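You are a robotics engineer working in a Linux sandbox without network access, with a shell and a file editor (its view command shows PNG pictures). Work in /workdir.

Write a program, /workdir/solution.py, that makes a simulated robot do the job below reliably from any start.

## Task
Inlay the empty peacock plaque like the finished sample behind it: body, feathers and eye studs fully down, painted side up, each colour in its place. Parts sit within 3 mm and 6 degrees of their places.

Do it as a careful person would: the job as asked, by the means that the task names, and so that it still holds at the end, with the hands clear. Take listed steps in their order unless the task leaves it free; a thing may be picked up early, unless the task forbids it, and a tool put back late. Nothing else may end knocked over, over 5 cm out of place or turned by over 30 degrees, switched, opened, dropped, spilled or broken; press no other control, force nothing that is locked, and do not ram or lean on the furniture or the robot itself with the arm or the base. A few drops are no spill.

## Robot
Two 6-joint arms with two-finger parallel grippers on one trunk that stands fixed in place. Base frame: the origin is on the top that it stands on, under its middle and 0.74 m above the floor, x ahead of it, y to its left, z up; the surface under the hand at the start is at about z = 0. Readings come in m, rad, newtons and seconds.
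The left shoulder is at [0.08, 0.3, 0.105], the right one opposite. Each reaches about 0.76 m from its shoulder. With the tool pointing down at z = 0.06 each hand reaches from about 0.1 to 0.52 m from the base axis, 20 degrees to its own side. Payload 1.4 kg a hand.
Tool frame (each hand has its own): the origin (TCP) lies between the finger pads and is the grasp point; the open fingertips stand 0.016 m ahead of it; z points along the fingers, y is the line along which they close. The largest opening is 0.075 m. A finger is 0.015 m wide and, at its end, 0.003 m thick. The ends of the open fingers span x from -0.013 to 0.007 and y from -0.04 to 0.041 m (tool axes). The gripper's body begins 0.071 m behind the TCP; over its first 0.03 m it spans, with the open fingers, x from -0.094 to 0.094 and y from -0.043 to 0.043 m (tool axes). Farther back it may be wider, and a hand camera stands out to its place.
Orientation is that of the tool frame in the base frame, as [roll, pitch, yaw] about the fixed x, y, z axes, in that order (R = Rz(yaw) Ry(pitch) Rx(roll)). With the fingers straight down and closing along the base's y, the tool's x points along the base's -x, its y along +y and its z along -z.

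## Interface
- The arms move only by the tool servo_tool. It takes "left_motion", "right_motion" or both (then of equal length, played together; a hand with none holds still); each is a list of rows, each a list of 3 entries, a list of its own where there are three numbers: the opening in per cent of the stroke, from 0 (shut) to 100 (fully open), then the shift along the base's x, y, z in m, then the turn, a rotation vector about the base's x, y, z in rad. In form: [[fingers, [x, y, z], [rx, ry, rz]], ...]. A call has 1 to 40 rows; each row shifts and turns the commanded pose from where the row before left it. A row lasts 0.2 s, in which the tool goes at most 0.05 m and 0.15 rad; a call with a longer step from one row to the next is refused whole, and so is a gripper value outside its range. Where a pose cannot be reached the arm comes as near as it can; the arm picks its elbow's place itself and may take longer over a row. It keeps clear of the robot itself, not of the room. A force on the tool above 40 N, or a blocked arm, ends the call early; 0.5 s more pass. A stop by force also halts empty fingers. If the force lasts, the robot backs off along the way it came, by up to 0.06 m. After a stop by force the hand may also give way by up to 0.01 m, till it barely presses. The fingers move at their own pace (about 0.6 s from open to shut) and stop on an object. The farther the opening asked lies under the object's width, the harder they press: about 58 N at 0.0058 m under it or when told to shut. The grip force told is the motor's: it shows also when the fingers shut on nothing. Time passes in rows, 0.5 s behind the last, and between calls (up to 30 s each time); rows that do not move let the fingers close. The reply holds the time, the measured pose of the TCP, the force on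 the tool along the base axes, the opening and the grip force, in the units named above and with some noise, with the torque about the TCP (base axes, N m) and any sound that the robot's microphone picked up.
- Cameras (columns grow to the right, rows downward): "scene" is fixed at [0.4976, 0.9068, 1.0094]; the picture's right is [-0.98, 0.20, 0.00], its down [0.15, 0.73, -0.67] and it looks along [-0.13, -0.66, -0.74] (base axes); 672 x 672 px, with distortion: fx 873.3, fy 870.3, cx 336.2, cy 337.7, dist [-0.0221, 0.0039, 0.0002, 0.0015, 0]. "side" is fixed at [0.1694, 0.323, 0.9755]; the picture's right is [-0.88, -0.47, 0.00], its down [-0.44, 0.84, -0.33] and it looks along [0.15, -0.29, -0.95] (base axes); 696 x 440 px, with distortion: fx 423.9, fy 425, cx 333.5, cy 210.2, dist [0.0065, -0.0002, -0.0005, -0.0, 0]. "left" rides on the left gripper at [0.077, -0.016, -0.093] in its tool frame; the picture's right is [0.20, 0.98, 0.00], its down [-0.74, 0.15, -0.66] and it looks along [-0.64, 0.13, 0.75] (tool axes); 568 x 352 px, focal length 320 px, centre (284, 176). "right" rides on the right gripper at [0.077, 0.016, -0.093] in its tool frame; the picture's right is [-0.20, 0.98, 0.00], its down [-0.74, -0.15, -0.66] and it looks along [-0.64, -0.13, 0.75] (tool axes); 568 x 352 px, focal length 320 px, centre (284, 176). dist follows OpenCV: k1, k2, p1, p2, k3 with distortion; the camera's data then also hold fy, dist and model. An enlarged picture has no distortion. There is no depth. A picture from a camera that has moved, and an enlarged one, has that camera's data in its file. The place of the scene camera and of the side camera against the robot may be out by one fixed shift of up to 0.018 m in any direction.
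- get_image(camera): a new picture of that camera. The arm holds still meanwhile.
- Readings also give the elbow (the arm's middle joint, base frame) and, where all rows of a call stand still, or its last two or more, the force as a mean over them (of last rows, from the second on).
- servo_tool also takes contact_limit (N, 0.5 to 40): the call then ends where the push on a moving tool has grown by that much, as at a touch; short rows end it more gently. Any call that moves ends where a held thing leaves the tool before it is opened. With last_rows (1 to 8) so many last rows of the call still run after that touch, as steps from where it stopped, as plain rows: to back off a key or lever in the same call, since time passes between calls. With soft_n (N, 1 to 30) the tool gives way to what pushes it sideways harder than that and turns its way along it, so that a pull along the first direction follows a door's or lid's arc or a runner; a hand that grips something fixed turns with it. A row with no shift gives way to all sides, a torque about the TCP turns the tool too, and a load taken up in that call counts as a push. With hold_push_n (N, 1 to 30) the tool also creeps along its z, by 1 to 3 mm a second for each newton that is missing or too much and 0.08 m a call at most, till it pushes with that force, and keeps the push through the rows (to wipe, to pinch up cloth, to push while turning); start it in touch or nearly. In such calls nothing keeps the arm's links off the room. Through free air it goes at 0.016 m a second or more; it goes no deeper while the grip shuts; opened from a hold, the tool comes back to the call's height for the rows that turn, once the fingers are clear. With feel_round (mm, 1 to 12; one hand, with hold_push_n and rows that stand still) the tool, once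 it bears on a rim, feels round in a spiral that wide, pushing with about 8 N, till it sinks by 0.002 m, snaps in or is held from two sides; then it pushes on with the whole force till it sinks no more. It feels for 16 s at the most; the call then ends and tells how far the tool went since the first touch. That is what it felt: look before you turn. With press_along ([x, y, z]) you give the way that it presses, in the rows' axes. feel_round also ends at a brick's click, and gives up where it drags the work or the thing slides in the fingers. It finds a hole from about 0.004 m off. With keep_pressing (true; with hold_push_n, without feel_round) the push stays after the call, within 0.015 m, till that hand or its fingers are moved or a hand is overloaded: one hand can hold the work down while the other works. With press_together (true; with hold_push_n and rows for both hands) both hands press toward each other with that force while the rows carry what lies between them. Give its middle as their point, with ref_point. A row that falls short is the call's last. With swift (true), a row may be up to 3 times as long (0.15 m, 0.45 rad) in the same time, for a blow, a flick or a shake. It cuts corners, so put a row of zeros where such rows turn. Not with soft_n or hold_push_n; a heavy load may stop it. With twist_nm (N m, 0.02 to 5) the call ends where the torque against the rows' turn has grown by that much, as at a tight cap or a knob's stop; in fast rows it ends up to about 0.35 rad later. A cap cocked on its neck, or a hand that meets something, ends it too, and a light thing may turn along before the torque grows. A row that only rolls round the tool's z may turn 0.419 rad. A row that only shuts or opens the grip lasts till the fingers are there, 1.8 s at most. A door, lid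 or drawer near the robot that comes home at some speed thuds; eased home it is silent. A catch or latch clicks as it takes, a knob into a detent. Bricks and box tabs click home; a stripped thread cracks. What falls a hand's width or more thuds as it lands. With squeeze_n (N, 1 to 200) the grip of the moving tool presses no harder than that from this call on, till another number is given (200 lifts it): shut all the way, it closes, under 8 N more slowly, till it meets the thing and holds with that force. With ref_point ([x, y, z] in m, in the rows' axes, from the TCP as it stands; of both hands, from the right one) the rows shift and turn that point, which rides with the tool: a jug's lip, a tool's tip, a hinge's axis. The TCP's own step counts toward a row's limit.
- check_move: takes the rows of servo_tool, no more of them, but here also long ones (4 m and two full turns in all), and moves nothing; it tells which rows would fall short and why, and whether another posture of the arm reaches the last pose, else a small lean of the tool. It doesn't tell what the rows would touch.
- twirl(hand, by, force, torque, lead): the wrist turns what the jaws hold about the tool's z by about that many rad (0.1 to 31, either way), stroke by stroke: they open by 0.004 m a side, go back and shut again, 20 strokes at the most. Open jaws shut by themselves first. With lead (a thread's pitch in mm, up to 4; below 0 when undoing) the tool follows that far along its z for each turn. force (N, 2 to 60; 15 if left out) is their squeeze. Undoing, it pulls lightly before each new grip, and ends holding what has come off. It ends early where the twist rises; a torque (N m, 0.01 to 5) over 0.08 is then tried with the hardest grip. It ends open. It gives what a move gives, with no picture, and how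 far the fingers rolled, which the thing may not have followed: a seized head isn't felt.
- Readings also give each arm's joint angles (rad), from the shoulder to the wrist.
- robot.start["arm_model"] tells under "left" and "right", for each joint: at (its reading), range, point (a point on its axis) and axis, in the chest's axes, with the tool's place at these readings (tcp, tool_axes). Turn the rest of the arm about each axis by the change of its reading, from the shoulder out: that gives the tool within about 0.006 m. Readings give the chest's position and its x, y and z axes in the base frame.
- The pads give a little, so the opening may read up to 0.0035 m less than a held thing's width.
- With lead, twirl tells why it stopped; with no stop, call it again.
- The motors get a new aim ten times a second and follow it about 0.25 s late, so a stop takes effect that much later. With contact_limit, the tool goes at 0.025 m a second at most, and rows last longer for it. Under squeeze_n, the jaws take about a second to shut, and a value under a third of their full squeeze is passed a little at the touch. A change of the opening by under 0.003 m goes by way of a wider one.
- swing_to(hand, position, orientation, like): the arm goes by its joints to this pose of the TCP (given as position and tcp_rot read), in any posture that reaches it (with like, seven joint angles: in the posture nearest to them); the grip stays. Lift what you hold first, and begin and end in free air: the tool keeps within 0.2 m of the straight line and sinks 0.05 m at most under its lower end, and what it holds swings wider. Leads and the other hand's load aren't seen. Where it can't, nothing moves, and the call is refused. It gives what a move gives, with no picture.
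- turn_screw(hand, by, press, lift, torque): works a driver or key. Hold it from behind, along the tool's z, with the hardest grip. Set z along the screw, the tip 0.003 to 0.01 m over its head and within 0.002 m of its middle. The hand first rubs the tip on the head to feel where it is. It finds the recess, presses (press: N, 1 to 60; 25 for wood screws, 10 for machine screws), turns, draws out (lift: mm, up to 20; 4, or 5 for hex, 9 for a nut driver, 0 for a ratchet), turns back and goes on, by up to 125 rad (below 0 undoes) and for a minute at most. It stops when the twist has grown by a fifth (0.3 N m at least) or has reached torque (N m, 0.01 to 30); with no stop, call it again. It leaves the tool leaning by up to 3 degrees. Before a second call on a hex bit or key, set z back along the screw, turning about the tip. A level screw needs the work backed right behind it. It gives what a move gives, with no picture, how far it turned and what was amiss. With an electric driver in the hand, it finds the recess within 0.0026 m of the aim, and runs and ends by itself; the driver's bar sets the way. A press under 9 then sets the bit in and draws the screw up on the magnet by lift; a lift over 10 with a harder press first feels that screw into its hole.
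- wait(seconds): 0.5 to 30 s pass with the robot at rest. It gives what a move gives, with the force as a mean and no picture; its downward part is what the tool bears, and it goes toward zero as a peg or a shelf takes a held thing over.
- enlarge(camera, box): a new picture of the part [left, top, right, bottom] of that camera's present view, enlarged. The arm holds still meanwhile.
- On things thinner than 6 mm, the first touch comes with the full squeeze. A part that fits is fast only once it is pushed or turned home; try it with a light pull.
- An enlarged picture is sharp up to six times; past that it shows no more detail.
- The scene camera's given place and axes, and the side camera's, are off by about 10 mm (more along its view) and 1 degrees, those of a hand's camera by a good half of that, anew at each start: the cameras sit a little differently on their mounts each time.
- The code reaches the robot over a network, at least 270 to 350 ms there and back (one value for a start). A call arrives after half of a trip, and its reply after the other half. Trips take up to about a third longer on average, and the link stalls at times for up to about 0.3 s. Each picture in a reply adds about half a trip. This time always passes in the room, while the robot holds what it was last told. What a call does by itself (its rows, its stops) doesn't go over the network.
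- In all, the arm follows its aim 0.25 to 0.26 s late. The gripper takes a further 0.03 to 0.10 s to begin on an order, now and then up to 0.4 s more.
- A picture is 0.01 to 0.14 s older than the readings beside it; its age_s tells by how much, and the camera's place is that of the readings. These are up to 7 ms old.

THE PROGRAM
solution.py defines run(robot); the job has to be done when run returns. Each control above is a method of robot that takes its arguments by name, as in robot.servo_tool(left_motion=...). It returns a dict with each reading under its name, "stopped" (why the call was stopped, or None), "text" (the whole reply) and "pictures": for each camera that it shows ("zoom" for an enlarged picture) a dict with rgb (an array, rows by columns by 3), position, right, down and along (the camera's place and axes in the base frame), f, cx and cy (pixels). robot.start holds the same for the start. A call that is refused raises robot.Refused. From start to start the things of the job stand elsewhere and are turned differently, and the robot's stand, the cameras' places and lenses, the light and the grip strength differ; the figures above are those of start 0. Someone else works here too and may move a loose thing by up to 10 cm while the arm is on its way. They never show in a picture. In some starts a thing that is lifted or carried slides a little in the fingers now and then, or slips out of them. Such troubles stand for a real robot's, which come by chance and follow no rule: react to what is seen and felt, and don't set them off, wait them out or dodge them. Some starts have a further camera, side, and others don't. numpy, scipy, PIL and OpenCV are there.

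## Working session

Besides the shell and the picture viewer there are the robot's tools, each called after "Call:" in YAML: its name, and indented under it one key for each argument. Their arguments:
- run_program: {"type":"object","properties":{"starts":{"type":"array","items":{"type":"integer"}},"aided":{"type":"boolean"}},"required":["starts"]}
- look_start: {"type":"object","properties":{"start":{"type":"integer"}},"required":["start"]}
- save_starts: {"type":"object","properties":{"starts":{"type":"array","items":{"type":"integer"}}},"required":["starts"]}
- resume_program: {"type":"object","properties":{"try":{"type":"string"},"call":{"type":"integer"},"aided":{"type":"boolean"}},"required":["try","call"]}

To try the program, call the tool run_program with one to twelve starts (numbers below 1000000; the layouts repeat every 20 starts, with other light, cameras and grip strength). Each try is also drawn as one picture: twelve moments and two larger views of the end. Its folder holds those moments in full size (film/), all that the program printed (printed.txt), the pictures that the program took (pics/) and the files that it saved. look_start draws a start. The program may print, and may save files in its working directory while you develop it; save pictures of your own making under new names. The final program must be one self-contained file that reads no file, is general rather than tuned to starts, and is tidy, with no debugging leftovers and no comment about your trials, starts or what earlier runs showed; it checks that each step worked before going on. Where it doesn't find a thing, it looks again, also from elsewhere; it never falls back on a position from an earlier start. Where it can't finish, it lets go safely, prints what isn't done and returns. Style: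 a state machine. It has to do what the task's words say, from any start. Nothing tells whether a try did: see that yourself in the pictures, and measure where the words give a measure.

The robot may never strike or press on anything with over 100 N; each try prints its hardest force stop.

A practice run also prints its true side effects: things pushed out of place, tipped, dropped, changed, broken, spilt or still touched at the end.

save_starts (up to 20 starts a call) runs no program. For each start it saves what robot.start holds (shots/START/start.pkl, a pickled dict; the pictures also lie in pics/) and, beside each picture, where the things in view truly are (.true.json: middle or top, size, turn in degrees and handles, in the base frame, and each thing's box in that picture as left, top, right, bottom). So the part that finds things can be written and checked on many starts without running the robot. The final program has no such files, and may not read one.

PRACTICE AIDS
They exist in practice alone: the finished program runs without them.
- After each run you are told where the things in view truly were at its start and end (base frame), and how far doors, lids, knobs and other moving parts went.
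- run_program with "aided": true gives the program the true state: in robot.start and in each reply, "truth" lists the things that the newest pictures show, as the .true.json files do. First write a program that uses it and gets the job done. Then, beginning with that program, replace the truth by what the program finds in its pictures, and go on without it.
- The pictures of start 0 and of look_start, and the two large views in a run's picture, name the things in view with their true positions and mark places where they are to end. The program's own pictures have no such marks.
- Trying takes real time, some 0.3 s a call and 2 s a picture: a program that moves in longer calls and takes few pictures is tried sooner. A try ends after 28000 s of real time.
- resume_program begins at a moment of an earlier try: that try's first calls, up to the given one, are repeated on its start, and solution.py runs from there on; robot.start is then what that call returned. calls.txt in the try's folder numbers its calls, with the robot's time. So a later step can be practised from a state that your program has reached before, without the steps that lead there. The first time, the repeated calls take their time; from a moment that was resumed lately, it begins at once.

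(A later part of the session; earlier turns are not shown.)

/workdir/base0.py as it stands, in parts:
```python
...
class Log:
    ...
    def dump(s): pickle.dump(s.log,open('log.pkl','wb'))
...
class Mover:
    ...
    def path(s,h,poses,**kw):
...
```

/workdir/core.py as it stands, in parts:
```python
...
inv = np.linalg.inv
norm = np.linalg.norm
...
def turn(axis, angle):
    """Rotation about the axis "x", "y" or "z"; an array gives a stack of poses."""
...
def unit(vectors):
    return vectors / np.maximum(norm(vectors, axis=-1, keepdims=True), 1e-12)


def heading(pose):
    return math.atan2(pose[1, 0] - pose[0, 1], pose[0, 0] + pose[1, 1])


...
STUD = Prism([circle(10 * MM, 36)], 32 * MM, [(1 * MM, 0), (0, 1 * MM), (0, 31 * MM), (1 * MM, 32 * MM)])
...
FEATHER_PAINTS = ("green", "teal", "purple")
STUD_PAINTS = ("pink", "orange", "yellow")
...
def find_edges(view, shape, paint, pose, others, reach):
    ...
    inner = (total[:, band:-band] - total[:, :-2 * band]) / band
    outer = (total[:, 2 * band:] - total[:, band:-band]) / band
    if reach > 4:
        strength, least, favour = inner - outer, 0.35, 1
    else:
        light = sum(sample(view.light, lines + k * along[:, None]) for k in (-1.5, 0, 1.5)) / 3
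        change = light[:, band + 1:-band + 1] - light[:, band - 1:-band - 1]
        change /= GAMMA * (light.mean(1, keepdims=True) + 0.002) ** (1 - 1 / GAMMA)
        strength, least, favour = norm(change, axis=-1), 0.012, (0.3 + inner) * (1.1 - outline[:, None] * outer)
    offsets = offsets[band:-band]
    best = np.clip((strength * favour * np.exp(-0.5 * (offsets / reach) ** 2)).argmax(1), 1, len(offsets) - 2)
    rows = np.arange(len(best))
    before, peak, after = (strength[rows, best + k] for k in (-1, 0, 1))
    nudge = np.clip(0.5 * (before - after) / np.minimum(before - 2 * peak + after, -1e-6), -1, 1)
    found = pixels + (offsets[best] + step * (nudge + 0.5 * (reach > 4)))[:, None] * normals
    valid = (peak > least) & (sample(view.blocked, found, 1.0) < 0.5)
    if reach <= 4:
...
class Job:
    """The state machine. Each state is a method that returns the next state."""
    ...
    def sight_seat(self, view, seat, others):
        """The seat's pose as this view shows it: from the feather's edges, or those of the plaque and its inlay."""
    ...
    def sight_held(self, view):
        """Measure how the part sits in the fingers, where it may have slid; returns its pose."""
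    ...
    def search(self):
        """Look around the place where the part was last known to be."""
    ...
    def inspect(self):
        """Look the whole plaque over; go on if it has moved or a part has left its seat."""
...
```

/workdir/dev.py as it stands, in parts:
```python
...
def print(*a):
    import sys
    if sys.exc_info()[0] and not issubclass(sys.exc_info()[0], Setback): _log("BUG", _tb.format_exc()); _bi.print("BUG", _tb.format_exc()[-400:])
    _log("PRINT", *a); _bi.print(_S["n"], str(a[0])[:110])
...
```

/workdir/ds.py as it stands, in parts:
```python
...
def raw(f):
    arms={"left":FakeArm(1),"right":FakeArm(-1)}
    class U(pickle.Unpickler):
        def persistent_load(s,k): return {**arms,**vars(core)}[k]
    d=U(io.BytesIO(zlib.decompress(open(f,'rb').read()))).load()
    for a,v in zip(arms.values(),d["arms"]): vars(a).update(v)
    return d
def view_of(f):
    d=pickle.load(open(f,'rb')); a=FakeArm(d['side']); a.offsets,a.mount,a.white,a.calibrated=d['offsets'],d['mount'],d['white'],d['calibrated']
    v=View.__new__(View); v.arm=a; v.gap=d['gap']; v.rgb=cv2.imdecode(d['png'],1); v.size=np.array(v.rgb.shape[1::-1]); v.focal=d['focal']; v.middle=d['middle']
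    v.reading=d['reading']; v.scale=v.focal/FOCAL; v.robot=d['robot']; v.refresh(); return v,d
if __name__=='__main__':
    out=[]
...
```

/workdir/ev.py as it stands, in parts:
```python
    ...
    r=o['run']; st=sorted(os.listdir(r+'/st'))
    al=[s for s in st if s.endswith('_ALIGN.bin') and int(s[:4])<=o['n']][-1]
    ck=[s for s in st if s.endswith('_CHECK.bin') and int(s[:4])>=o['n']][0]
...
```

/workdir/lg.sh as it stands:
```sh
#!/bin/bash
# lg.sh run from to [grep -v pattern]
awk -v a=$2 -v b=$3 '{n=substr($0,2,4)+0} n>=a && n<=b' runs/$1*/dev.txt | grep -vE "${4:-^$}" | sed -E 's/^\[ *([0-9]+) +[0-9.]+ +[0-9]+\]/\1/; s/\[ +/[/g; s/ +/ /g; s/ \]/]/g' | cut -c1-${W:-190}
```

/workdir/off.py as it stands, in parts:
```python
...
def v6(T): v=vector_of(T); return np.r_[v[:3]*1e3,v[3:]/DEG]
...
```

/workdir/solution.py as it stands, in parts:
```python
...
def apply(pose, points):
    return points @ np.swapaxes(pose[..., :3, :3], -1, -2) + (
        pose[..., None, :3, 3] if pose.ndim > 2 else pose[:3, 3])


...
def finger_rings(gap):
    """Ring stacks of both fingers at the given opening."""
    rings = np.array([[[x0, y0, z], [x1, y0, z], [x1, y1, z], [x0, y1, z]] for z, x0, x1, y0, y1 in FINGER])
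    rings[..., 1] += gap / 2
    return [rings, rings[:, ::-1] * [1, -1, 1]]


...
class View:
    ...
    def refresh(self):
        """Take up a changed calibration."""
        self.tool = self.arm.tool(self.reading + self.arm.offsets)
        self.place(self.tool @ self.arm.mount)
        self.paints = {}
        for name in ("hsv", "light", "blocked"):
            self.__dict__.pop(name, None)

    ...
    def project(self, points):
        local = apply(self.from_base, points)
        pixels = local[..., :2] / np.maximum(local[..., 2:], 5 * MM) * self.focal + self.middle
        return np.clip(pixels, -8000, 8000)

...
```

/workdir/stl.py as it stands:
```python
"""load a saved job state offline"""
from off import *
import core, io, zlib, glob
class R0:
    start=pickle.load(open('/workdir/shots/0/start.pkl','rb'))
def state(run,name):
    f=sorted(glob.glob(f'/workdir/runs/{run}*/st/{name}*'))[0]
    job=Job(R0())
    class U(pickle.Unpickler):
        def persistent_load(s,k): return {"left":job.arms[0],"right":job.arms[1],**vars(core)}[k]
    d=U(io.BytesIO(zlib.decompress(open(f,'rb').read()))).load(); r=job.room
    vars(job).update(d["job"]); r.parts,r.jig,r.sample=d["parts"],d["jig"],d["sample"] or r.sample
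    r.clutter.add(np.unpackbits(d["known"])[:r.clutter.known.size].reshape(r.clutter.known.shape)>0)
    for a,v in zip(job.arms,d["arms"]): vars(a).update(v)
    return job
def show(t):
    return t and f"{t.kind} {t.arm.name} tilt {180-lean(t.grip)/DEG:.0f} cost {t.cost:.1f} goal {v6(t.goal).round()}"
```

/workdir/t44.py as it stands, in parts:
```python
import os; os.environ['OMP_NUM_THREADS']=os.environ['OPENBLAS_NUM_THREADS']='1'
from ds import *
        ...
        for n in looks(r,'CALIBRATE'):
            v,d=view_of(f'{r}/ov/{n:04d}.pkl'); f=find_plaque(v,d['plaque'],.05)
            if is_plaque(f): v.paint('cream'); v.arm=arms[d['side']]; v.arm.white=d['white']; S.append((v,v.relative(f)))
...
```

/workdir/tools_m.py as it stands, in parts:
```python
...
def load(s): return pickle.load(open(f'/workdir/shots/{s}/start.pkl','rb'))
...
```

```bash
cd /workdir && cat > t40.py <<'EOF'
"""rim contact height against the lateral offset (along the view) at which the part went in"""
from ds import *
rows=[]
for r in sorted(glob.glob('runs/*/st')):
    r=r[:-3]
    if int(r[5:8])<18 or int(r[5:8])==33: continue
    state=None; seq=[]
    for l in open(r+'/dev.txt'):
        m=re.match(r'\[ *(\d+) ',l)
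        if not m: continue
        n=int(m[1])
        if 'STATE' in l:
            new=l.split('STATE')[1].split()[0]
            if state=='INSERT' and len(seq)>=2:
                j=raw(f'{r}/st/{n0:04d}_INSERT.bin')['job']; a=j['arm']
                eye=(inv(j['in_hand'])@a.mount)[:3,3]
                rows.append(dict(run=r[5:],n=n0,paint=j['part'].paint,depth=j['seat'].depth*1e3,eye=eye*1e3,seq=seq,ok=new=='RELEASE',arm=a.side))
            state=new; seq=[]; n0=n
        elif state=='INSERT' and ' servo ' in l and 'rel [' in l:
            rel=np.array(re.search(r'rel \[(.*?)\]',l)[1].split(),float); F=np.array(re.search(r'F \[(.*?)\]',l)[1].split(),float)
            seq.append((int(l.split('servo')[1].split()[1]),rel,F))
pickle.dump(rows,open('t40.pkl','wb'))
for kind,paints in (('stud',STUD_PAINTS),('feather',FEATHER_PAINTS),('body',['blue'])):
    R=[o for o in rows if o['paint'] in paints]
    rim=[o for o in R if len(o['seq'])>2 and o['seq'][2][0]>30]
    print(kind,len(R),'rim',len(rim),'failed',sum(not o['ok'] for o in R))
    for o in rim:
        u=unit(o['eye'][:2]); w=np.array([-u[1],u[0]]); c=o['seq'][1][1]
        ins=[s for s in o['seq'][2:] if s[1][2]<c[2]-2]
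        e=ins[0][1] if ins else None
        print(' ',o['run'],o['n'],o['paint'],o['arm'],f"h {c[2]-o['depth']:.1f} F {o['seq'][1][2][2]:.1f} at {c[:2]@u:.1f} {c[:2]@w:.1f}",'in at %.1f %.1f z %.1f'%(e[:2]@u,e[:2]@w,e[2]-o['depth']) if ins else 'none',o['ok'],'slope %.2f'%(norm(o['eye'][:2])/o['eye'][2]))
EOF
python3 t40.py 2>&1 | cut -c1-130 | head -150
```

```text
stud 264 rim 39 failed 12
  018_start137 442 orange 1 h -1.1 F 8.0 at -0.5 0.6 in at 2.2 0.7 z -5.4 True slope 0.59
  018_start137 504 yellow 1 h -0.5 F 5.5 at 0.1 0.6 in at 1.8 -0.2 z -6.5 True slope 0.60
  020_start157 454 pink -1 h -3.2 F 0.9 at -1.3 -0.2 in at 1.7 0.1 z -9.0 True slope 0.56
  020_start162 300 orange -1 h -2.8 F 1.0 at 0.7 -0.5 in at -0.9 2.8 z -9.9 True slope 0.60
  020_start162 325 yellow -1 h -2.9 F 1.0 at -0.4 -0.6 in at -1.3 1.0 z -10.0 True slope 0.41
  024_start144 260 pink -1 h -0.8 F 3.8 at 1.0 -0.6 in at -0.7 -2.1 z -6.4 True slope 0.45
  025_start205 320 yellow 1 h -0.5 F 5.3 at -1.2 0.9 in at 0.5 0.3 z -4.2 True slope 0.60
  025_start232 335 pink 1 h -0.1 F 5.4 at -0.1 1.5 in at 0.3 -1.9 z -3.7 True slope 0.64
  025_start235 395 yellow -1 h -3.5 F 0.5 at 0.5 -0.2 in at -0.6 2.6 z -7.7 True slope 0.60
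  025_start236 323 pink -1 h -3.4 F 1.0 at -1.3 -0.2 in at 1.1 -0.6 z -10.1 True slope 0.63
  025_start238 319 orange -1 h -2.7 F 0.6 at -0.8 -0.3 in at 1.9 -1.5 z -8.7 True slope 0.63
  025_start238 347 yellow -1 h -3.2 F -0.2 at 1.1 -0.1 in at -0.5 1.4 z -8.1 True slope 0.63
  025_start238 375 pink -1 h -1.4 F 0.9 at 1.6 -1.6 in at -1.6 2.4 z -9.9 True slope 0.45
  026_start214 276 orange -1 h -1.5 F 1.3 at 0.2 -1.6 in at -1.7 3.1 z -10.5 True slope 0.46
  026_start236 377 orange -1 h -1.1 F 1.8 at 0.1 0.9 in at 1.4 -0.9 z -6.8 True slope 0.62
  026_start238 604 yellow -1 h -0.2 F 3.6 at 0.8 -1.7 in at -1.2 1.7 z -8.1 True slope 0.61
  028_start304 300 yellow 1 h -0.4 F 5.1 at -1.2 -0.3 in at 2.3 1.1 z -6.3 True slope 0.64
  028_start304 461 pink -1 h -1.1 F 0.9 at -0.7 0.7 in at -0.8 -3.6 z -6.8 True slope 0.39
  028_start305 456 orange -1 h 1.5 F 2.7 at -0.5 1.5 none False slope 0.09
  028_start305 464 orange -1 h 1.8 F 2.9 at -0.8 0.4 none False slope 0.08
  028_start305 474 orange -1 h 2.4 F 3.6 at -0.9 1.4 none False slope 0.08
  028_start305 484 orange -1 h 2.3 F 3.7 at -0.3 1.1 none False slope 0.09
  029_start310 303 pink -1 h -2.6 F 1.0 at -0.7 -0.5 in at 1.9 0.5 z -7.6 True slope 0.64
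  029_start312 333 pink 1 h -2.1 F 1.7 at 1.0 -0.4 in at 0.4 2.1 z -5.7 True slope 0.54
  029_start312 378 orange 1 h -0.6 F 6.3 at 1.2 0.8 in at 1.5 0.1 z -4.5 True slope 0.54
  029_start313 385 pink 1 h -0.6 F 4.3 at 0.5 0.6 in at -0.4 1.7 z -5.9 True slope 0.70
  029_start315 339 orange -1 h -3.5 F 0.5 at -0.8 -0.3 in at 1.6 -0.8 z -8.4 True slope 0.62
  029_start317 432 yellow -1 h -0.9 F 0.4 at 1.6 -0.4 in at -1.4 0.6 z -7.8 True slope 0.51
  029_start319 291 pink -1 h -0.4 F 2.5 at -0.4 2.6 in at -1.3 -3.3 z -7.3 True slope 0.66
  032_start334 350 orange -1 h -3.2 F 1.7 at -0.5 -1.0 in at -1.9 2.3 z -11.3 True slope 0.44
  032_start334 431 yellow -1 h 0.1 F 3.3 at 1.4 -1.3 in at 0.1 1.7 z -7.2 True slope 0.61
  036_start357 685 orange 1 h 1.1 F 4.6 at -0.6 -0.3 none False slope 0.57
  036_start357 693 orange 1 h 1.1 F 6.3 at -0.8 -0.3 none False slope 0.58
  036_start357 703 orange 1 h 0.8 F 5.7 at -1.0 0.7 none False slope 0.57
  036_start357 718 orange 1 h 1.1 F 5.6 at -0.2 -0.2 in at 1.1 0.3 z -1.6 False slope 0.57
  036_start357 799 yellow 1 h 1.1 F 4.0 at 0.9 0.5 none False slope 0.56
  036_start357 816 yellow 1 h 1.3 F 4.9 at 0.0 0.2 none False slope 0.56
  036_start357 829 yellow 1 h 1.6 F 6.7 at 0.5 0.3 none False slope 0.56
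  036_start357 839 yellow 1 h 1.2 F 5.6 at -1.1 -0.5 none False slope 0.56
feather 296 rim 109 failed 43
  018_start137 92 purple -1 h -2.5 F 0.3 at -0.7 0.4 in at 0.9 -1.2 z -5.2 True slope 0.71
  018_start137 119 teal 1 h -0.3 F 5.9 at -0.4 -0.1 in at 1.3 -0.2 z -4.0 True slope 0.88
  018_start142 117 teal 1 h -1.3 F 3.3 at -1.3 0.4 none False slope 1.05
  018_start142 130 teal 1 h -1.1 F 2.1 at -1.2 -0.2 none False slope 1.22
  018_start142 141 teal 1 h -1.4 F 2.1 at -0.8 0.7 none False slope 1.22
  018_start142 150 teal 1 h -0.9 F 3.8 at -1.1 0.4 none False slope 1.23
  018_start142 185 teal 1 h -0.7 F 5.0 at -1.1 0.5 none False slope 1.10
  018_start142 198 teal 1 h -0.3 F 3.6 at -1.2 -0.4 none False slope 1.13
  018_start142 221 teal 1 h -0.2 F 3.8 at -1.6 0.8 none False slope 1.17
  018_start142 229 teal 1 h -0.6 F 3.8 at -0.7 0.2 none False slope 1.17
  018_start142 266 teal 1 h 1.5 F 6.1 at -0.4 -0.2 in at -1.5 -0.0 z -2.5 True slope 1.00
  018_start142 293 green 1 h -3.3 F 2.1 at 0.7 -0.3 none True slope 0.56
  018_start142 357 purple 1 h -2.5 F 2.1 at 0.4 0.6 none True slope 0.57
  018_start142 399 green 1 h 1.2 F 4.6 at -0.3 0.3 none False slope 0.99
  018_start142 409 green 1 h 1.1 F 4.3 at -1.1 0.2 in at -1.4 0.7 z -1.8 False slope 1.01
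  018_start142 421 green 1 h 1.4 F 3.9 at -0.3 0.9 none False slope 1.02
  018_start142 434 green 1 h -3.1 F 3.0 at -1.5 1.5 none False slope 1.03
  018_start142 470 green 1 h -1.7 F 4.1 at -2.0 1.5 none False slope 1.06
  018_start142 481 green 1 h -2.1 F 4.0 at -1.6 1.3 none False slope 1.04
  018_start142 494 green 1 h -1.4 F 0.6 at -1.9 1.1 none False slope 1.05
  018_start142 507 green 1 h -0.4 F 0.6 at -0.4 1.2 none False slope 1.07
  018_start142 540 green 1 h -2.5 F -0.9 at -0.7 1.3 none False slope 1.04
  018_start142 549 green 1 h 1.0 F 3.3 at -1.6 0.9 in at -1.5 0.4 z -1.9 False slope 1.06
  018_start142 560 green 1 h -2.1 F 3.9 at -1.4 0.4 none False slope 1.07
  018_start142 573 green 1 h -2.2 F 1.3 at -1.4 0.3 none False slope 1.08
  018_start142 609 green 1 h -2.4 F 4.6 at -1.1 0.7 none False slope 1.04
  018_start142 620 green 1 h -2.8 F 4.7 at -0.8 0.9 none False slope 1.04
  018_start142 631 green 1 h -2.3 F 2.7 at -1.4 0.7 none False slope 1.03
  018_start142 642 green 1 h -1.9 F 2.1 at -1.6 0.4 none False slope 1.06
  018_start145 121 teal 1 h -2.9 F 1.9 at -0.2 -0.3 none False slope 0.75
  018_start145 131 teal 1 h -2.7 F 1.7 at 0.3 -0.5 none False slope 0.75
  018_start145 140 teal 1 h -3.0 F 0.9 at -0.0 -0.4 none False slope 0.73
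  018_start145 148 teal 1 h -1.9 F 3.1 at -0.4 -0.1 none False slope 0.74
  018_start145 228 purple 1 h -2.6 F 2.7 at 0.5 -0.5 in at 0.4 -1.5 z -6.1 True slope 0.70
  018_start145 252 teal 1 h -2.8 F 1.4 at -0.6 0.5 in at 0.8 -1.9 z -6.3 True slope 0.84
  018_start145 294 green 1 h -0.3 F 2.4 at 0.2 0.0 in at 0.5 -0.1 z -5.3 True slope 0.72
  018_start154 100 purple -1 h -3.2 F 0.8 at 0.9 -0.2 none True slope 0.79
  018_start154 218 teal 1 h -2.6 F 2.4 at 0.8 0.2 in at -0.1 -1.1 z -5.8 True slope 0.80
  020_start150 246 purple -1 h -3.2 F 1.3 at -0.6 1.0 in at -0.3 -1.1 z -8.6 True slope 0.72
  020_start157 131 teal 1 h -2.0 F 0.5 at -0.1 -0.5 in at 1.4 0.7 z -8.3 True slope 0.88
  020_start157 178 purple 1 h -1.6 F 2.4 at 0.7 -1.1 in at -0.5 1.4 z -7.4 True slope 0.70
  020_start157 219 teal 1 h -2.0 F 0.0 at -0.6 0.8 in at 0.7 -0.3 z -5.0 True slope 0.71
  020_start162 174 purple 1 h -3.3 F 0.6 at 0.9 0.3 in at 0.6 0.5 z -8.9 True slope 0.64
  021_start162 312 teal 1 h -1.7 F 5.1 at 0.9 0.5 in at 0.3 1.0 z -6.1 True slope 0.80
  024_start140 185 teal 1 h -1.5 F 2.0 at -0.1 0.6 in at 0.0 -1.0 z -5.2 True slope 0.75
  024_start140 213 green -1 h -0.9 F 1.9 at -0.7 0.5 in at -1.7 -0.9 z -6.1 True slope 0.47
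  024_start144 212 teal 1 h -1.8 F 3.0 at -1.1 0.2 in at 1.1 -1.1 z -7.6 True slope 0.69
  024_start144 237 purple -1 h -2.0 F 0.6 at -0.7 0.6 in at 0.0 -0.9 z -7.6 True slope 1.09
  024_start147 149 teal 1 h -1.1 F 6.0 at -2.3 -0.5 in at 1.0 -1.5 z -4.7 True slope 1.10
  024_start147 175 green 1 h -1.5 F 2.2 at -0.6 -0.5 in at -0.2 1.2 z -6.3 True slope 0.68
  024_start147 262 teal 1 h -1.7 F 3.6 at -0.4 -0.0 in at 0.9 -0.3 z -4.6 True slope 0.85
  024_start182 131 teal 1 h -1.0 F 1.3 at -0.8 0.2 in at 1.2 -1.0 z -3.3 True slope 1.16
  024_start182 224 teal 1 h -1.1 F 2.5 at 0.2 0.9 in at -0.3 -0.3 z -5.2 True slope 0.75
  025_start205 166 purple 1 h -2.4 F 1.4 at -0.6 -0.3 in at 1.1 -1.5 z -7.7 True slope 0.71
  025_start228 263 teal 1 h -1.4 F 2.4 at -0.8 1.6 in at 1.0 -1.1 z -4.7 True slope 0.60
  025_start228 288 green -1 h -1.4 F 2.3 at 0.2 0.6 in at 0.1 -1.0 z -5.4 True slope 0.45
  025_start232 98 purple -1 h -2.1 F -0.1 at -0.4 0.9 in at -0.1 -0.5 z -7.4 True slope 0.64
  025_start232 123 teal 1 h -1.0 F 0.6 at -1.9 0.2 in at 1.4 0.3 z -5.1 True slope 0.90
  025_start232 166 purple 1 h -0.4 F 3.9 at -0.2 1.1 in at -0.5 -2.8 z -4.5 True slope 0.72
  025_start232 195 teal 1 h -2.7 F 0.7 at 0.3 -0.4 in at -0.3 -1.1 z -5.3 True slope 0.73
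  025_start235 169 purple 1 h -2.4 F 1.6 at -0.0 0.3 in at -1.3 -2.0 z -6.6 True slope 0.65
  025_start235 251 green 1 h -1.7 F 1.6 at -0.3 1.0 in at 0.8 0.2 z -3.9 True slope 1.03
  025_start236 184 purple 1 h -1.1 F 2.7 at 0.2 0.3 in at -0.2 -1.5 z -3.7 True slope 0.70
  025_start238 133 teal 1 h -0.8 F 1.7 at -1.4 0.5 none False slope 1.24
  025_start238 142 teal 1 h -1.7 F -0.1 at -0.9 1.4 in at 0.2 -0.8 z -4.9 True slope 1.25
  026_start236 219 purple 1 h -1.1 F 5.6 at 0.4 0.1 in at -0.6 -2.1 z -4.5 True slope 0.73
  026_start238 144 teal -1 h -2.4 F 1.2 at -0.3 0.2 in at -0.4 -2.1 z -7.6 True slope 0.66
  026_start238 170 green -1 h -0.7 F 2.8 at -0.1 -1.4 in at 1.6 -0.2 z -7.1 True slope 0.86
  028_start302 239 purple 1 h -0.9 F 4.7 at 0.8 -0.1 in at -1.3 2.2 z -6.1 True slope 0.63
  028_start303 303 green 1 h -1.4 F 2.4 at -0.5 -0.0 in at -0.5 -0.6 z -6.9 True slope 0.88
  028_start304 232 teal 1 h -1.7 F 2.1 at 0.5 0.0 in at 2.2 1.1 z -7.2 True slope 0.71
  028_start307 138 teal 1 h 0.4 F 5.4 at -0.9 0.6 in at 2.2 -0.8 z -5.8 True slope 1.09
  028_start307 161 green 1 h -0.4 F 4.6 at -1.0 -0.6 in at 0.3 0.3 z -5.1 True slope 0.67
  028_start307 233 green 1 h 0.2 F 3.8 at -0.7 0.3 in at 1.7 -0.7 z -2.6 True slope 1.08
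  028_start309 214 green 1 h -0.1 F 5.6 at -0.6 0.8 in at 1.3 0.8 z -3.6 True slope 0.77
  029_start310 243 teal -1 h -0.3 F 4.6 at 0.1 -2.0 in at 0.1 0.8 z -4.7 True slope 0.74
  029_start310 274 green -1 h -0.7 F -0.5 at 0.4 0.6 in at 1.0 0.5 z -5.6 True slope 0.72
  029_start311 238 green 1 h -0.6 F 4.6 at -0.8 0.9 in at 1.9 0.4 z -3.6 True slope 0.99
  029_start312 97 purple -1 h -2.5 F 0.8 at -0.3 0.5 in at 0.6 -1.2 z -7.9 True slope 0.65
  029_start313 195 purple 1 h -1.0 F 5.1 at 0.7 -0.6 in at -0.5 -0.2 z -6.7 True slope 0.76
  029_start313 222 teal 1 h -1.4 F 2.7 at 0.1 0.1 in at 0.7 0.4 z -5.9 True slope 0.77
  029_start314 159 green 1 h -0.5 F 4.5 at -0.4 0.7 in at -0.6 0.5 z -6.5 True slope 0.63
  029_start315 134 teal 1 h 0.4 F 5.4 at -0.4 -0.1 in at -0.1 -0.2 z -2.1 True slope 1.17
  029_start315 188 purple 1 h -1.3 F 4.2 at 0.4 -0.6 in at -0.6 -1.2 z -4.5 True slope 0.75
  029_start315 236 teal -1 h -1.4 F 3.9 at -1.2 -1.4 in at -1.2 0.3 z -8.1 True slope 0.89
  029_start316 138 teal 1 h -1.2 F 2.7 at -0.6 -0.0 in at 1.1 -0.2 z -4.0 True slope 1.19
  029_start317 266 green 1 h -1.4 F 1.6 at 0.6 -0.0 in at 3.3 -0.2 z -5.8 True slope 0.90
  029_start318 132 teal 1 h -0.4 F 3.7 at -2.0 1.2 in at 1.2 -1.9 z -5.6 True slope 1.28
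  029_start318 224 teal -1 h -1.1 F 2.9 at -0.8 -1.0 in at 1.4 0.7 z -7.2 True slope 1.09
  029_start318 247 green -1 h 0.3 F 1.5 at -0.3 -2.1 in at 0.9 0.7 z -7.3 True slope 0.87
  029_start319 129 purple 1 h -1.8 F 4.3 at -0.4 0.7 in at -0.3 -0.9 z -7.3 True slope 0.96
  032_start334 126 teal 1 h -0.2 F 1.3 at -1.0 1.1 none False slope 1.23
  036_start357 152 teal 1 h 2.4 F 5.4 at -1.1 0.3 in at 0.5 1.2 z -3.3 True slope 0.85
  036_start357 187 green 1 h 1.3 F 6.8 at 1.3 1.7 none False slope 0.72
  036_start357 204 green 1 h 3.4 F 7.2 at 1.0 1.9 none False slope 0.78
  036_start357 221 green 1 h 1.9 F 7.6 at 1.0 1.6 none False slope 0.84
  036_start357 235 green 1 h 1.9 F 7.6 at 0.8 1.2 none False slope 0.81
  036_start357 279 green 1 h -0.2 F 5.3 at 0.9 0.8 in at -1.7 0.5 z -2.6 False slope 0.71
  036_start357 297 green 1 h -1.0 F 6.7 at -0.3 2.0 none False slope 0.97
  036_start357 318 green 1 h -0.7 F 2.8 at 0.6 1.2 none False slope 1.08
  036_start357 340 green 1 h 1.8 F 7.3 at 1.5 1.6 in at -1.3 -1.1 z -1.1 False slope 1.12
  036_start357 381 green 1 h -0.2 F 5.2 at 0.7 1.1 in at -2.2 -0.7 z -2.8 False slope 0.71
  036_start357 399 green 1 h 3.1 F 8.9 at 1.3 2.2 in at -2.0 0.0 z -1.0 False slope 0.92
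  036_start357 417 green 1 h -1.5 F 6.3 at -1.2 1.1 none False slope 1.01
  036_start357 433 green 1 h 0.9 F 4.8 at 0.4 1.1 in at -2.8 0.2 z -1.7 False slope 1.08
  036_start357 475 green 1 h 0.7 F 5.5 at 0.1 0.7 in at -3.4 1.3 z -3.1 True slope 0.73
  036_start357 500 purple 1 h 1.0 F 4.6 at 0.5 -0.6 in at -0.4 1.7 z -2.9 True slope 0.61
  036_start357 551 teal 1 h 1.1 F 5.8 at -0.1 0.4 in at -0.7 -1.2 z -2.1 True slope 0.62
  036_start357 615 green 1 h -3.0 F 1.8 at -0.9 1.5 none False slope 0.85
```

```bash
cd /workdir && cat > t41.py <<'EOF'
"""in-hand fits of run 036 with the old and the new edge search"""
import os; os.environ['OMP_NUM_THREADS']=os.environ['OPENBLAS_NUM_THREADS']='1'
import sys,inspect
from ds import *
from stl import R0
cv2.setNumThreads(1)
job=Job(R0())
def restore(f):
    class U(pickle.Unpickler):
        def persistent_load(s,k): return {"left":job.arms[0],"right":job.arms[1],**vars(core)}[k]
    d=U(io.BytesIO(zlib.decompress(open(f,'rb').read()))).load(); r=job.room
    vars(job).update(d["job"]); r.parts,r.jig,r.sample=d["parts"],d["jig"],d["sample"] or r.sample
    for a,v in zip(job.arms,d["arms"]): vars(a).update(v)
src=inspect.getsource(core.find_edges)
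def variant(*subs):
    s=src
    for a,b in subs:
        assert a in s,a
        s=s.replace(a,b)
    exec(s,vars(core))
def measure(r,n):
    st=sorted(os.listdir(r+'/st'))
    al=[s for s in st if s.endswith('_ALIGN.bin') and int(s[:4])<=n][-1]
    restore(r+'/st/'+al); v,d=view_of(f"{r}/ov/{n:04d}.pkl"); job.in_hand=d['in_hand']
    held=job.sight_held(v); T=job.sight_seat(v,job.seat,[(job.part.shape,held)])
    if job.part.shape is STUD: T=T@turn('z',heading(inv(T)@held))
    return v,held,T
if __name__=='__main__':
    r='runs/036_start357'
    for n in (148,184,202,219,234,681,692,702,716,752):
        out=[]
        for subs in ([],[("* (1.1 - outline[:, None] * outer)","")]):
            variant(*subs); v,held,T=measure(r,n); out.append(v6(inv(T)@held))
        print(n,job.part.paint,*out)
EOF
python3 t41.py; python3 - <<'EOF'
import cv2,numpy as np
ims=[cv2.resize(cv2.imread(f'/workdir/runs/036_start357/ov/{n:04d}.jpg')[120:460,230:630],None,fx=2,fy=2,interpolation=cv2.INTER_CUBIC) for n in (671,681,702,752)]
cv2.imwrite('/workdir/viz/g357d.png',np.vstack([np.hstack(ims[:2]),np.hstack(ims[2:])]))
EOF
```

```text
148 teal [-2.69 -1.64 13.27 -0.81  0.1   0.29] [-2.65 -1.54 13.27 -0.98  0.17  0.17]
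184 green [ 0.77 -0.14 12.02  2.4   0.18 -3.17] [ 0.8  -0.14 11.95  2.39  0.11 -3.2 ]
202 green [-4.24 -0.93 11.71 -0.81  0.35  0.21] [-4.25 -0.94 11.7  -0.8   0.34  0.21]
219 green [-4.92 -1.01 12.61 -1.16  0.76  0.53] [-4.91 -1.02 12.61 -1.13  0.72  0.53]
234 green [-2.92 -0.36 11.93 -0.11 -0.27  0.05] [-2.89 -0.31 11.88  0.02 -0.37  0.01]
681 orange [ 2.06  1.38 23.91 -0.2   0.17 -0.  ] [ 2.08  1.36 23.91 -0.12  0.15 -0.  ]
692 orange [-0.23  3.09 24.85 -0.21 -0.01  0.  ] [-0.46  3.1  24.71 -0.3   0.04  0.  ]
702 orange [ 2.86  1.66 23.9  -0.24  0.02 -0.  ] [ 2.85  1.65 23.88 -0.29  0.04 -0.  ]
716 orange [ 2.34  2.25 23.87 -0.08 -0.01  0.  ] [ 2.31  2.23 23.82 -0.14 -0.02 -0.  ]
752 orange [ 0.97  1.15 24.62  0.4  -0.12 -0.  ] [ 0.8   1.11 24.49  0.33 -0.09 -0.  ]
```

View /workdir/viz/g357d.png

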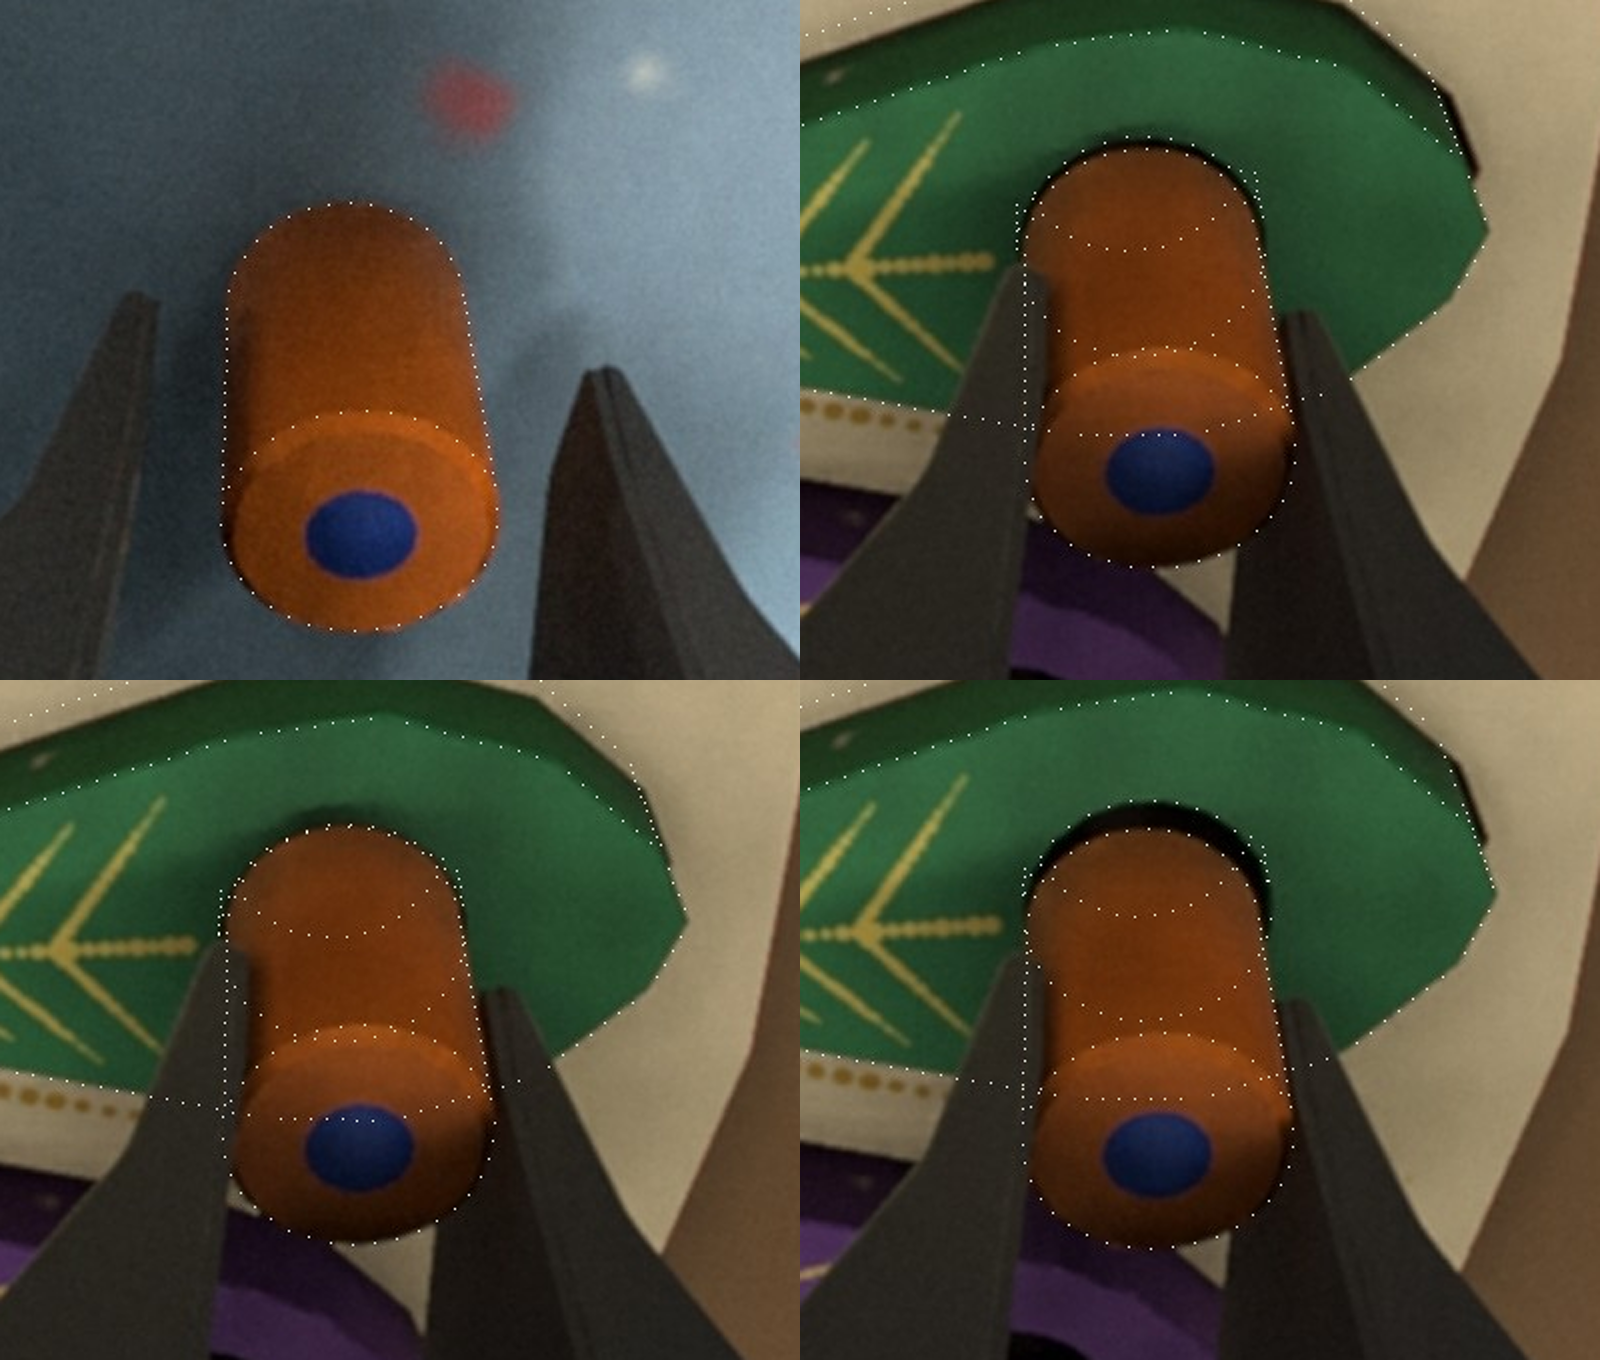

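```bash
cd /workdir && cat > t42.py <<'EOF'
from t41 import *
r='runs/036_start357'
ims=[]
for n in (671,681,202,29):
    f=f"{r}/ov/{n:04d}.pkl"
    if not os.path.exists(f): continue
    v,d=view_of(f)
    if n==29:
        v0,_=view_of(f"{r}/ov/0202.pkl"); 
        if v.arm.side==1: v.arm.mount=v0.arm.mount; v.arm.offsets=v0.arm.offsets; v.refresh()
    im=np.clip((v.rgb/255.)**0.6*255,0,255).astype('u1'); im=cv2.resize(im,None,fx=1.5,fy=1.5,interpolation=cv2.INTER_CUBIC)
    for rings in finger_rings(v.gap):
        px=(v.project(apply(v.tool,rings))+.5)*1.5-.5
        for a,b in zip(px,px[1:]):
            for p,q in zip(a,b): cv2.line(im,tuple(np.int32(p)),tuple(np.int32(q)),(255,255,0),1)
    ims.append(im[...,::-1]); print(n,v.arm.side,v.gap,v.focal)
while len(ims)<4: ims.append(0*ims[0])
cv2.imwrite('viz/g357e.png',np.vstack([np.hstack(ims[:2]),np.hstack(ims[2:])]))
EOF
python3 t42.py; grep -h "STATE READ_SAMPLE" runs/02[89]*/dev.txt | cut -c30-200; grep -h "fit fit_fingers" runs/029*/dev.txt | sed 's/.*moved//' | paste - -; sed -n '/^def calibrate/,/^def /p' solution.py; W=200 ./lg.sh 036 0 31 "servo|check"
```

```text
671 1 0.0338 588.3
681 1 0.0187 592.2
202 1 0.04 320.1
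29 -1 0.075 320.1
_SAMPLE plaque [319.5  37.8  28.    0.    0.    1.9] [1.8 0.4 0.5 2.  0.3 0. ] [ 0.6  2.5  2.7  0.4 -0.4  0.1] [ 2.   0.7 -0.9 -2.  -1.8 -0.7] [ 1.8  2.4  3.3 -0.2 -0.1 -0
_SAMPLE plaque [322.3  74.8  28.    0.    0.   -1.7] [-1.8  0.1 -0.3 -2.2  0.8 -1.4] [-0.6 -0.3 -0.1 -0.7  0.6  0.5] [-2.6  0.3  0.5  1.9  1.8  0.5] [-3.7  1.2  0.   0.  -
_SAMPLE plaque [308.9 186.3  28.    0.    0.    1.7] [ 2.2 -0.2  0.8  2.8 -0.8  1. ] [ 2.7 -2.4  1.3 -0.4  0.4 -0.1] [ 1.3 -0.1  0.5 -1.3  0.1  0.4] [ 1.9  6.  -8.8  0.2  
_SAMPLE plaque [308.4 127.9  28.    0.    0.   -0.4] [ 0.9  0.1  0.6  1.9 -3.  -0.2] [-1.2 -1.  -5.6  0.4  0.4 -0.4] [-1.   0.3  0.7  3.   0.7 -0.2] [-2.8  0.9  1.2 -0.7  
_SAMPLE plaque [316.8  27.7  28.    0.    0.   -0.5] [-0.3  0.2 -0.3  0.2  0.2 -1.8] [ -7.6   1.8 -14.2  -0.2   0.2   0.2] [ 0.4  0.6  0.6  1.4 -2.9  3.1] [-4.1  0.6 -0.6 
_SAMPLE plaque [304.4 128.9  28.    0.    0.    0.1] [-0.8 -0.1  0.4  2.6  1.6 -0.5] [ -2.   -2.4 -12.2  -0.1  -0.3   0.1] [ 0.6  0.7  0.2  3.1 -1.9  2.5] [-0.2 -3.8  7.1 
_SAMPLE plaque [320.1 -23.6  28.    0.    0.   -0.3] [ 0.   0.5 -0.3 -0.1 -1.  -0.6] [-1.6 -1.2 10.6 -0.1 -0.4  0.1] [ 0.6  0.1 -0.2 -0.2 -3.2  0.8] [ 1.5 -4.1  7.4  0.1  
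_SAMPLE plaque [331.3  76.5  28.    0.    0.   -0.9] [-0.7  0.1 -0.7 -3.4 -0.8 -6. ] [  5.6 -10.1  -4.    0.   -0.2   0.4] [-1.4  0.9 -0.6 -1.   0.8  2.9] [-2.6  2.  -4.2 
_SAMPLE plaque [317.3  80.3  28.    0.    0.    0.4] [ 1.5  0.5 -0.1  0.8 -2.9 -0.5] [ 1.9  5.2 14.   0.1  0.6  0.2] [ 0.3  0.7 -0.7  0.6 -0.   3.8] [-4.9  2.4 -4.3  0.3  
_SAMPLE plaque [324.1 119.   28.    0.    0.   -2.2] [-3.3  0.  -0.4 -3.3  1.3 -2.9] [ 1.5 -8.1  4.3 -0.3 -0.6 -0. ] [-2.   1.1 -0.1  2.6 -1.6  1.6] [ 1.6 -2.6  0.9 -0.3  
_SAMPLE plaque [313.4 -15.8  28.    0.    0.    0.5] [ 0.9  0.5  0.2  2.1  0.4 -2.1] [ 0.8  2.4 -1.8 -0.1  0.1 -0.1] [ 0.3  0.3  0.   0.7  0.3 -0. ] [ 2.1  2.7 -0.6 -0.3 -
_SAMPLE plaque [271.2 -20.   28.    0.    0.   -0.6] [ 0.1  0.4 -0.1 -1.1 -0.  -1.6] [ 9.2 -2.6  2.3  0.3  0.2  0.5] [-1.8  0.3  0.6  0.3  2.2 -1.3] [-3.4 -0.8 -5.3 -0.  -
_SAMPLE plaque [314.4  39.8  28.    0.    0.    1.9] [2.  0.1 0.8 2.7 1.6 1.2] [ -1.6  -4.1 -13.4  -0.5   0.5  -0.1] [ 2.2  0.2 -0.3 -1.4 -1.   1.3] [ 1.8 -2.4 -0.   0.2  
_SAMPLE plaque [317.2  77.4  28.    0.    0.   -0.3] [-0.1 -0.   0.2  0.2  0.4  2.6] [-4.2 -4.5  6.7 -0.2  0.1 -0.7] [ 0.4  0.1 -0.   0.9 -2.4  0.2] [  5.9  -6.8 -10.1   0
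_SAMPLE plaque [317.6 -17.7  28.    0.    0.   -0.1] [ 0.8  0.2  0.4  0.6 -0.  -1.6] [-4.8 -0.3  8.9  0.9  0.5  0.3] [-1.1  0.2  0.1  0.5  2.1 -1.5] [-0.3 -2.9  8.2  0.2 -
_SAMPLE plaque [317.9 173.8  28.    0.    0.   -0.7] [-0.7 -0.2 -0.  -0.8 -0.8 -0.8] [-2.1 -6.3 -6.  -0.1 -0.4  0.3] [-0.5  0.7  0.2  1.5 -2.2  4.8] [-2.7 -5.4 -2.   0.1 -
 [-0.2 -0.   1.4 -0.2  0.  -0.4] s0.80 n249	 [-0.8 -0.3  1.2  0.1  0.2  0.1] s0.93 n276
 [-1.5 -0.2  6.   0.   0.2 -0.3] s0.92 n266	 [-0.4  0.2  0.1  0.5 -0.1 -0. ] s0.79 n298
 [-0.4  0.4  0.  -0.1 -0.   0.2] s0.83 n270	 [-0.2 -0.3  2.2 -0.   0.2 -0. ] s0.73 n277
 [-0.5 -0.1  1.9 -0.   0.  -0.2] s0.85 n245	 [-0.7  1.   2.2  0.4  0.1  0.1] s0.80 n276
 [-0.7  0.1  1.3 -0.3 -0.   0.4] s0.75 n285	 [-0.6  0.4  2.2  0.1  0.3  0.1] s0.85 n324
 [ 0.1 -0.5  0.5 -0.4  0.3 -0.3] s0.74 n233	 [-0.4  0.6  0.1  0.3  0.   0.1] s0.80 n291
 [-0.6 -0.2 -0.3 -0.3 -0.1  0.5] s0.76 n281	 [-0.3 -0.4  0.3  0.1  0.1 -0.1] s0.86 n291
 [-0.3  0.4  0.8 -0.1  0.   0.6] s0.73 n222	 [-0.2  0.2  1.2  0.1 -0.   0. ] s0.87 n285
 [ 1.   0.5 -0.6 -0.3  0.1  0.3] s0.76 n239	 [ 0.5 -0.2  0.9  0.2  0.2  0.1] s0.92 n273
 [-0.3 -0.4  2.9 -0.2  0.  -0.3] s0.88 n294	 [-0.4  0.3  1.2  0.2 -0.1 -0.5] s0.78 n250
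def calibrate(arms, sightings, fingers, plaque):
    """Solve for the arms' joint offsets and camera mounts, and for the level plaque's pose.

    sightings holds (view, fit of the plaque in the camera's frame), and fingers maps an arm to
    the fit of its tool in the camera's frame. Returns the plaque and each sighting's error.
    """
    spread = np.array([2, 0.7, 1, 3, 3, 2]) * DEG, np.array([6 * MM] * 3 + [0.6 * DEG] * 3)
    spread = np.tile(np.concatenate(spread), len(arms))
    scales = [whitening(fit.covariance, 0.6 * MM, 0.15 * DEG) for _, fit in sightings]

    def adopt(values):
        for arm, own in zip(arms, values[3:].reshape(-1, 12)):
            arm.offsets, arm.mount = own[:6], arm.told_mount @ pose_of(own[6:])
        return plaque @ shift(*values[:2]) @ turn("z", values[2])

    def errors(values):
        place = adopt(values)
        cameras = [view.arm.tool(view.reading + view.arm.offsets) @ view.arm.mount for view, _ in sightings]
        seen = [scale @ vector_of(inv(camera @ fit.pose) @ place)
                for camera, (_, fit), scale in zip(cameras, sightings, scales)]
        held = [whitening(fit.covariance, 0.4 * MM, 0.3 * DEG) @ vector_of(inv(arm.mount @ fit.pose))
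                for arm, fit in fingers.items()]
        return np.concatenate(seen + held + [values[3:] / spread])

    result = least_squares(errors, np.zeros(3 + len(spread)), loss="soft_l1", f_scale=2, x_scale=0.01)
    misses = errors(result.x)[:6 * len(sightings)].reshape(-1, 6)
    return adopt(result.x), norm(misses, axis=1)


def inlay_of(plaque):
0 STATE FIND_PLAQUE 
4 look l x1.0 q [-33. -26. 14. -22. -28. 88.]
4 fit find_plaque cream [317.2 60.6 22.6 -1. -1.3 -1.7] moved [3.2 1.6 -5.4 -1. -1.3 -1.7] s1.00 n727
4 STATE CALIBRATE 
6 look l x1.0 q [-55. 4. 8. -44. 9. 108.]
6 fit find_plaque cream [320.8 68.1 16.7 -0.7 -0.9 -1.8] moved [6.3 4.5 -11.3 -0.6 -0.9 -0.1] s0.99 n484
8 look l x1.0 q [-69. -33. 33. -11. 36. -103.]
8 fit find_plaque cream [325.5 72.4 19.3 1.1 0.6 -1.4] moved [1.9 -6. -8.7 1.1 0.7 0.3] s1.00 n671
10 look l x1.0 q [-2. -13. 16. -11. -32. -4.]
10 fit find_plaque cream [314.3 72.7 16.5 -0.7 -0.8 -1.7] moved [8.7 -6.1 -11.5 -0.6 -0.8 -0.] s1.00 n675
12 look l x1.0 q [-39. 27. -16. -13. 8. -69.]
12 fit find_plaque cream [323.6 82.2 18. -0. 0.8 -2.1] moved [-3.3 -5.3 -10. -0. 0.8 -0.4] s1.00 n490
14 look l x1.0 q [-7. -31. 35. -42. -31. 102.]
14 fit find_plaque cream [321.8 65.7 20.8 0.3 -1.7 -1.1] moved [1.4 -0.8 -7.2 0.3 -1.7 0.6] s1.00 n628
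16 look l x1.0 q [-28. 15. -28. -14. -33. 59.]
16 fit find_plaque cream [318.7 65.9 15.5 -1.2 -1.3 -1.8] moved [1.4 -0.7 -12.5 -1.2 -1.3 -0.1] s1.00 n497
19 look r x1.0 q [67. 19. -10. -44. -22. -108.]
19 fit find_plaque cream [316.9 87.3 23.6 1.9 1.3 0.4] moved [4.9 -3.3 -4.4 1.9 1.4 2.1] s1.00 n493
21 look r x1.0 q [55. -11. 16. -34. -5. 89.]
21 fit find_plaque cream [312.3 93.5 28.6 2.2 1.4 0.2] moved [0. -0.3 0.6 2.2 1.4 -1.1] s1.00 n644
23 look r x1.0 q [17. 17. -10. -10. 38. -15.]
23 fit find_plaque cream [323. 90.9 35.3 2.6 0.1 -0.8] moved [-4.1 -5.5 7.3 2.6 0.2 0.9] s1.00 n616
26 look r x1.0 q [22. -19. 40. -68. 39. -76.]
26 fit find_plaque cream [314.5 88.7 34.6 1.9 0. 1.1] moved [-3.9 -4.8 6.6 1.9 -0. -0.2] s1.00 n542
29 look r x1.0 q [57. 29. -35. -10. -29. 56.]
29 fit find_plaque cream [314.8 91.9 25.5 2.2 1.4 0.2] moved [-0.4 -1.9 -2.5 2.2 1.4 1.9] s1.00 n488
31 look r x1.0 q [55. -8. 3. -13. -4. -45.]
31 fit find_plaque cream [315.8 90.9 28.1 2.1 1.4 -0.3] moved [0.6 -2.8 0.1 2.1 1.4 1.4] s1.00 n715
31 fit fit_fingers dark [303.1 -55. 174. -79.1 140.8 -43.] moved [-3.8 0.9 1. -0.2 0.2 -1.] s0.69 n308
31 fit fit_fingers dark [282.7 154.1 179.7 60.3 136.4 43.8] moved [-0.6 -0. 0.5 0.1 -0.1 0.2] s0.78 n298
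31 STATE READ_SAMPLE plaque [317.9 78.6 28. 0. 0. -0.1] [0.5 -0. -0.3 0.7 0.2 2.] [-6. 8.8 -5.5 -0.3 0.2 0.9] [0.4 0.3 -0.2 0.8 -2.3 0.3] [0.2 1.6 -5.8 0. 0.1 -0.2]
```

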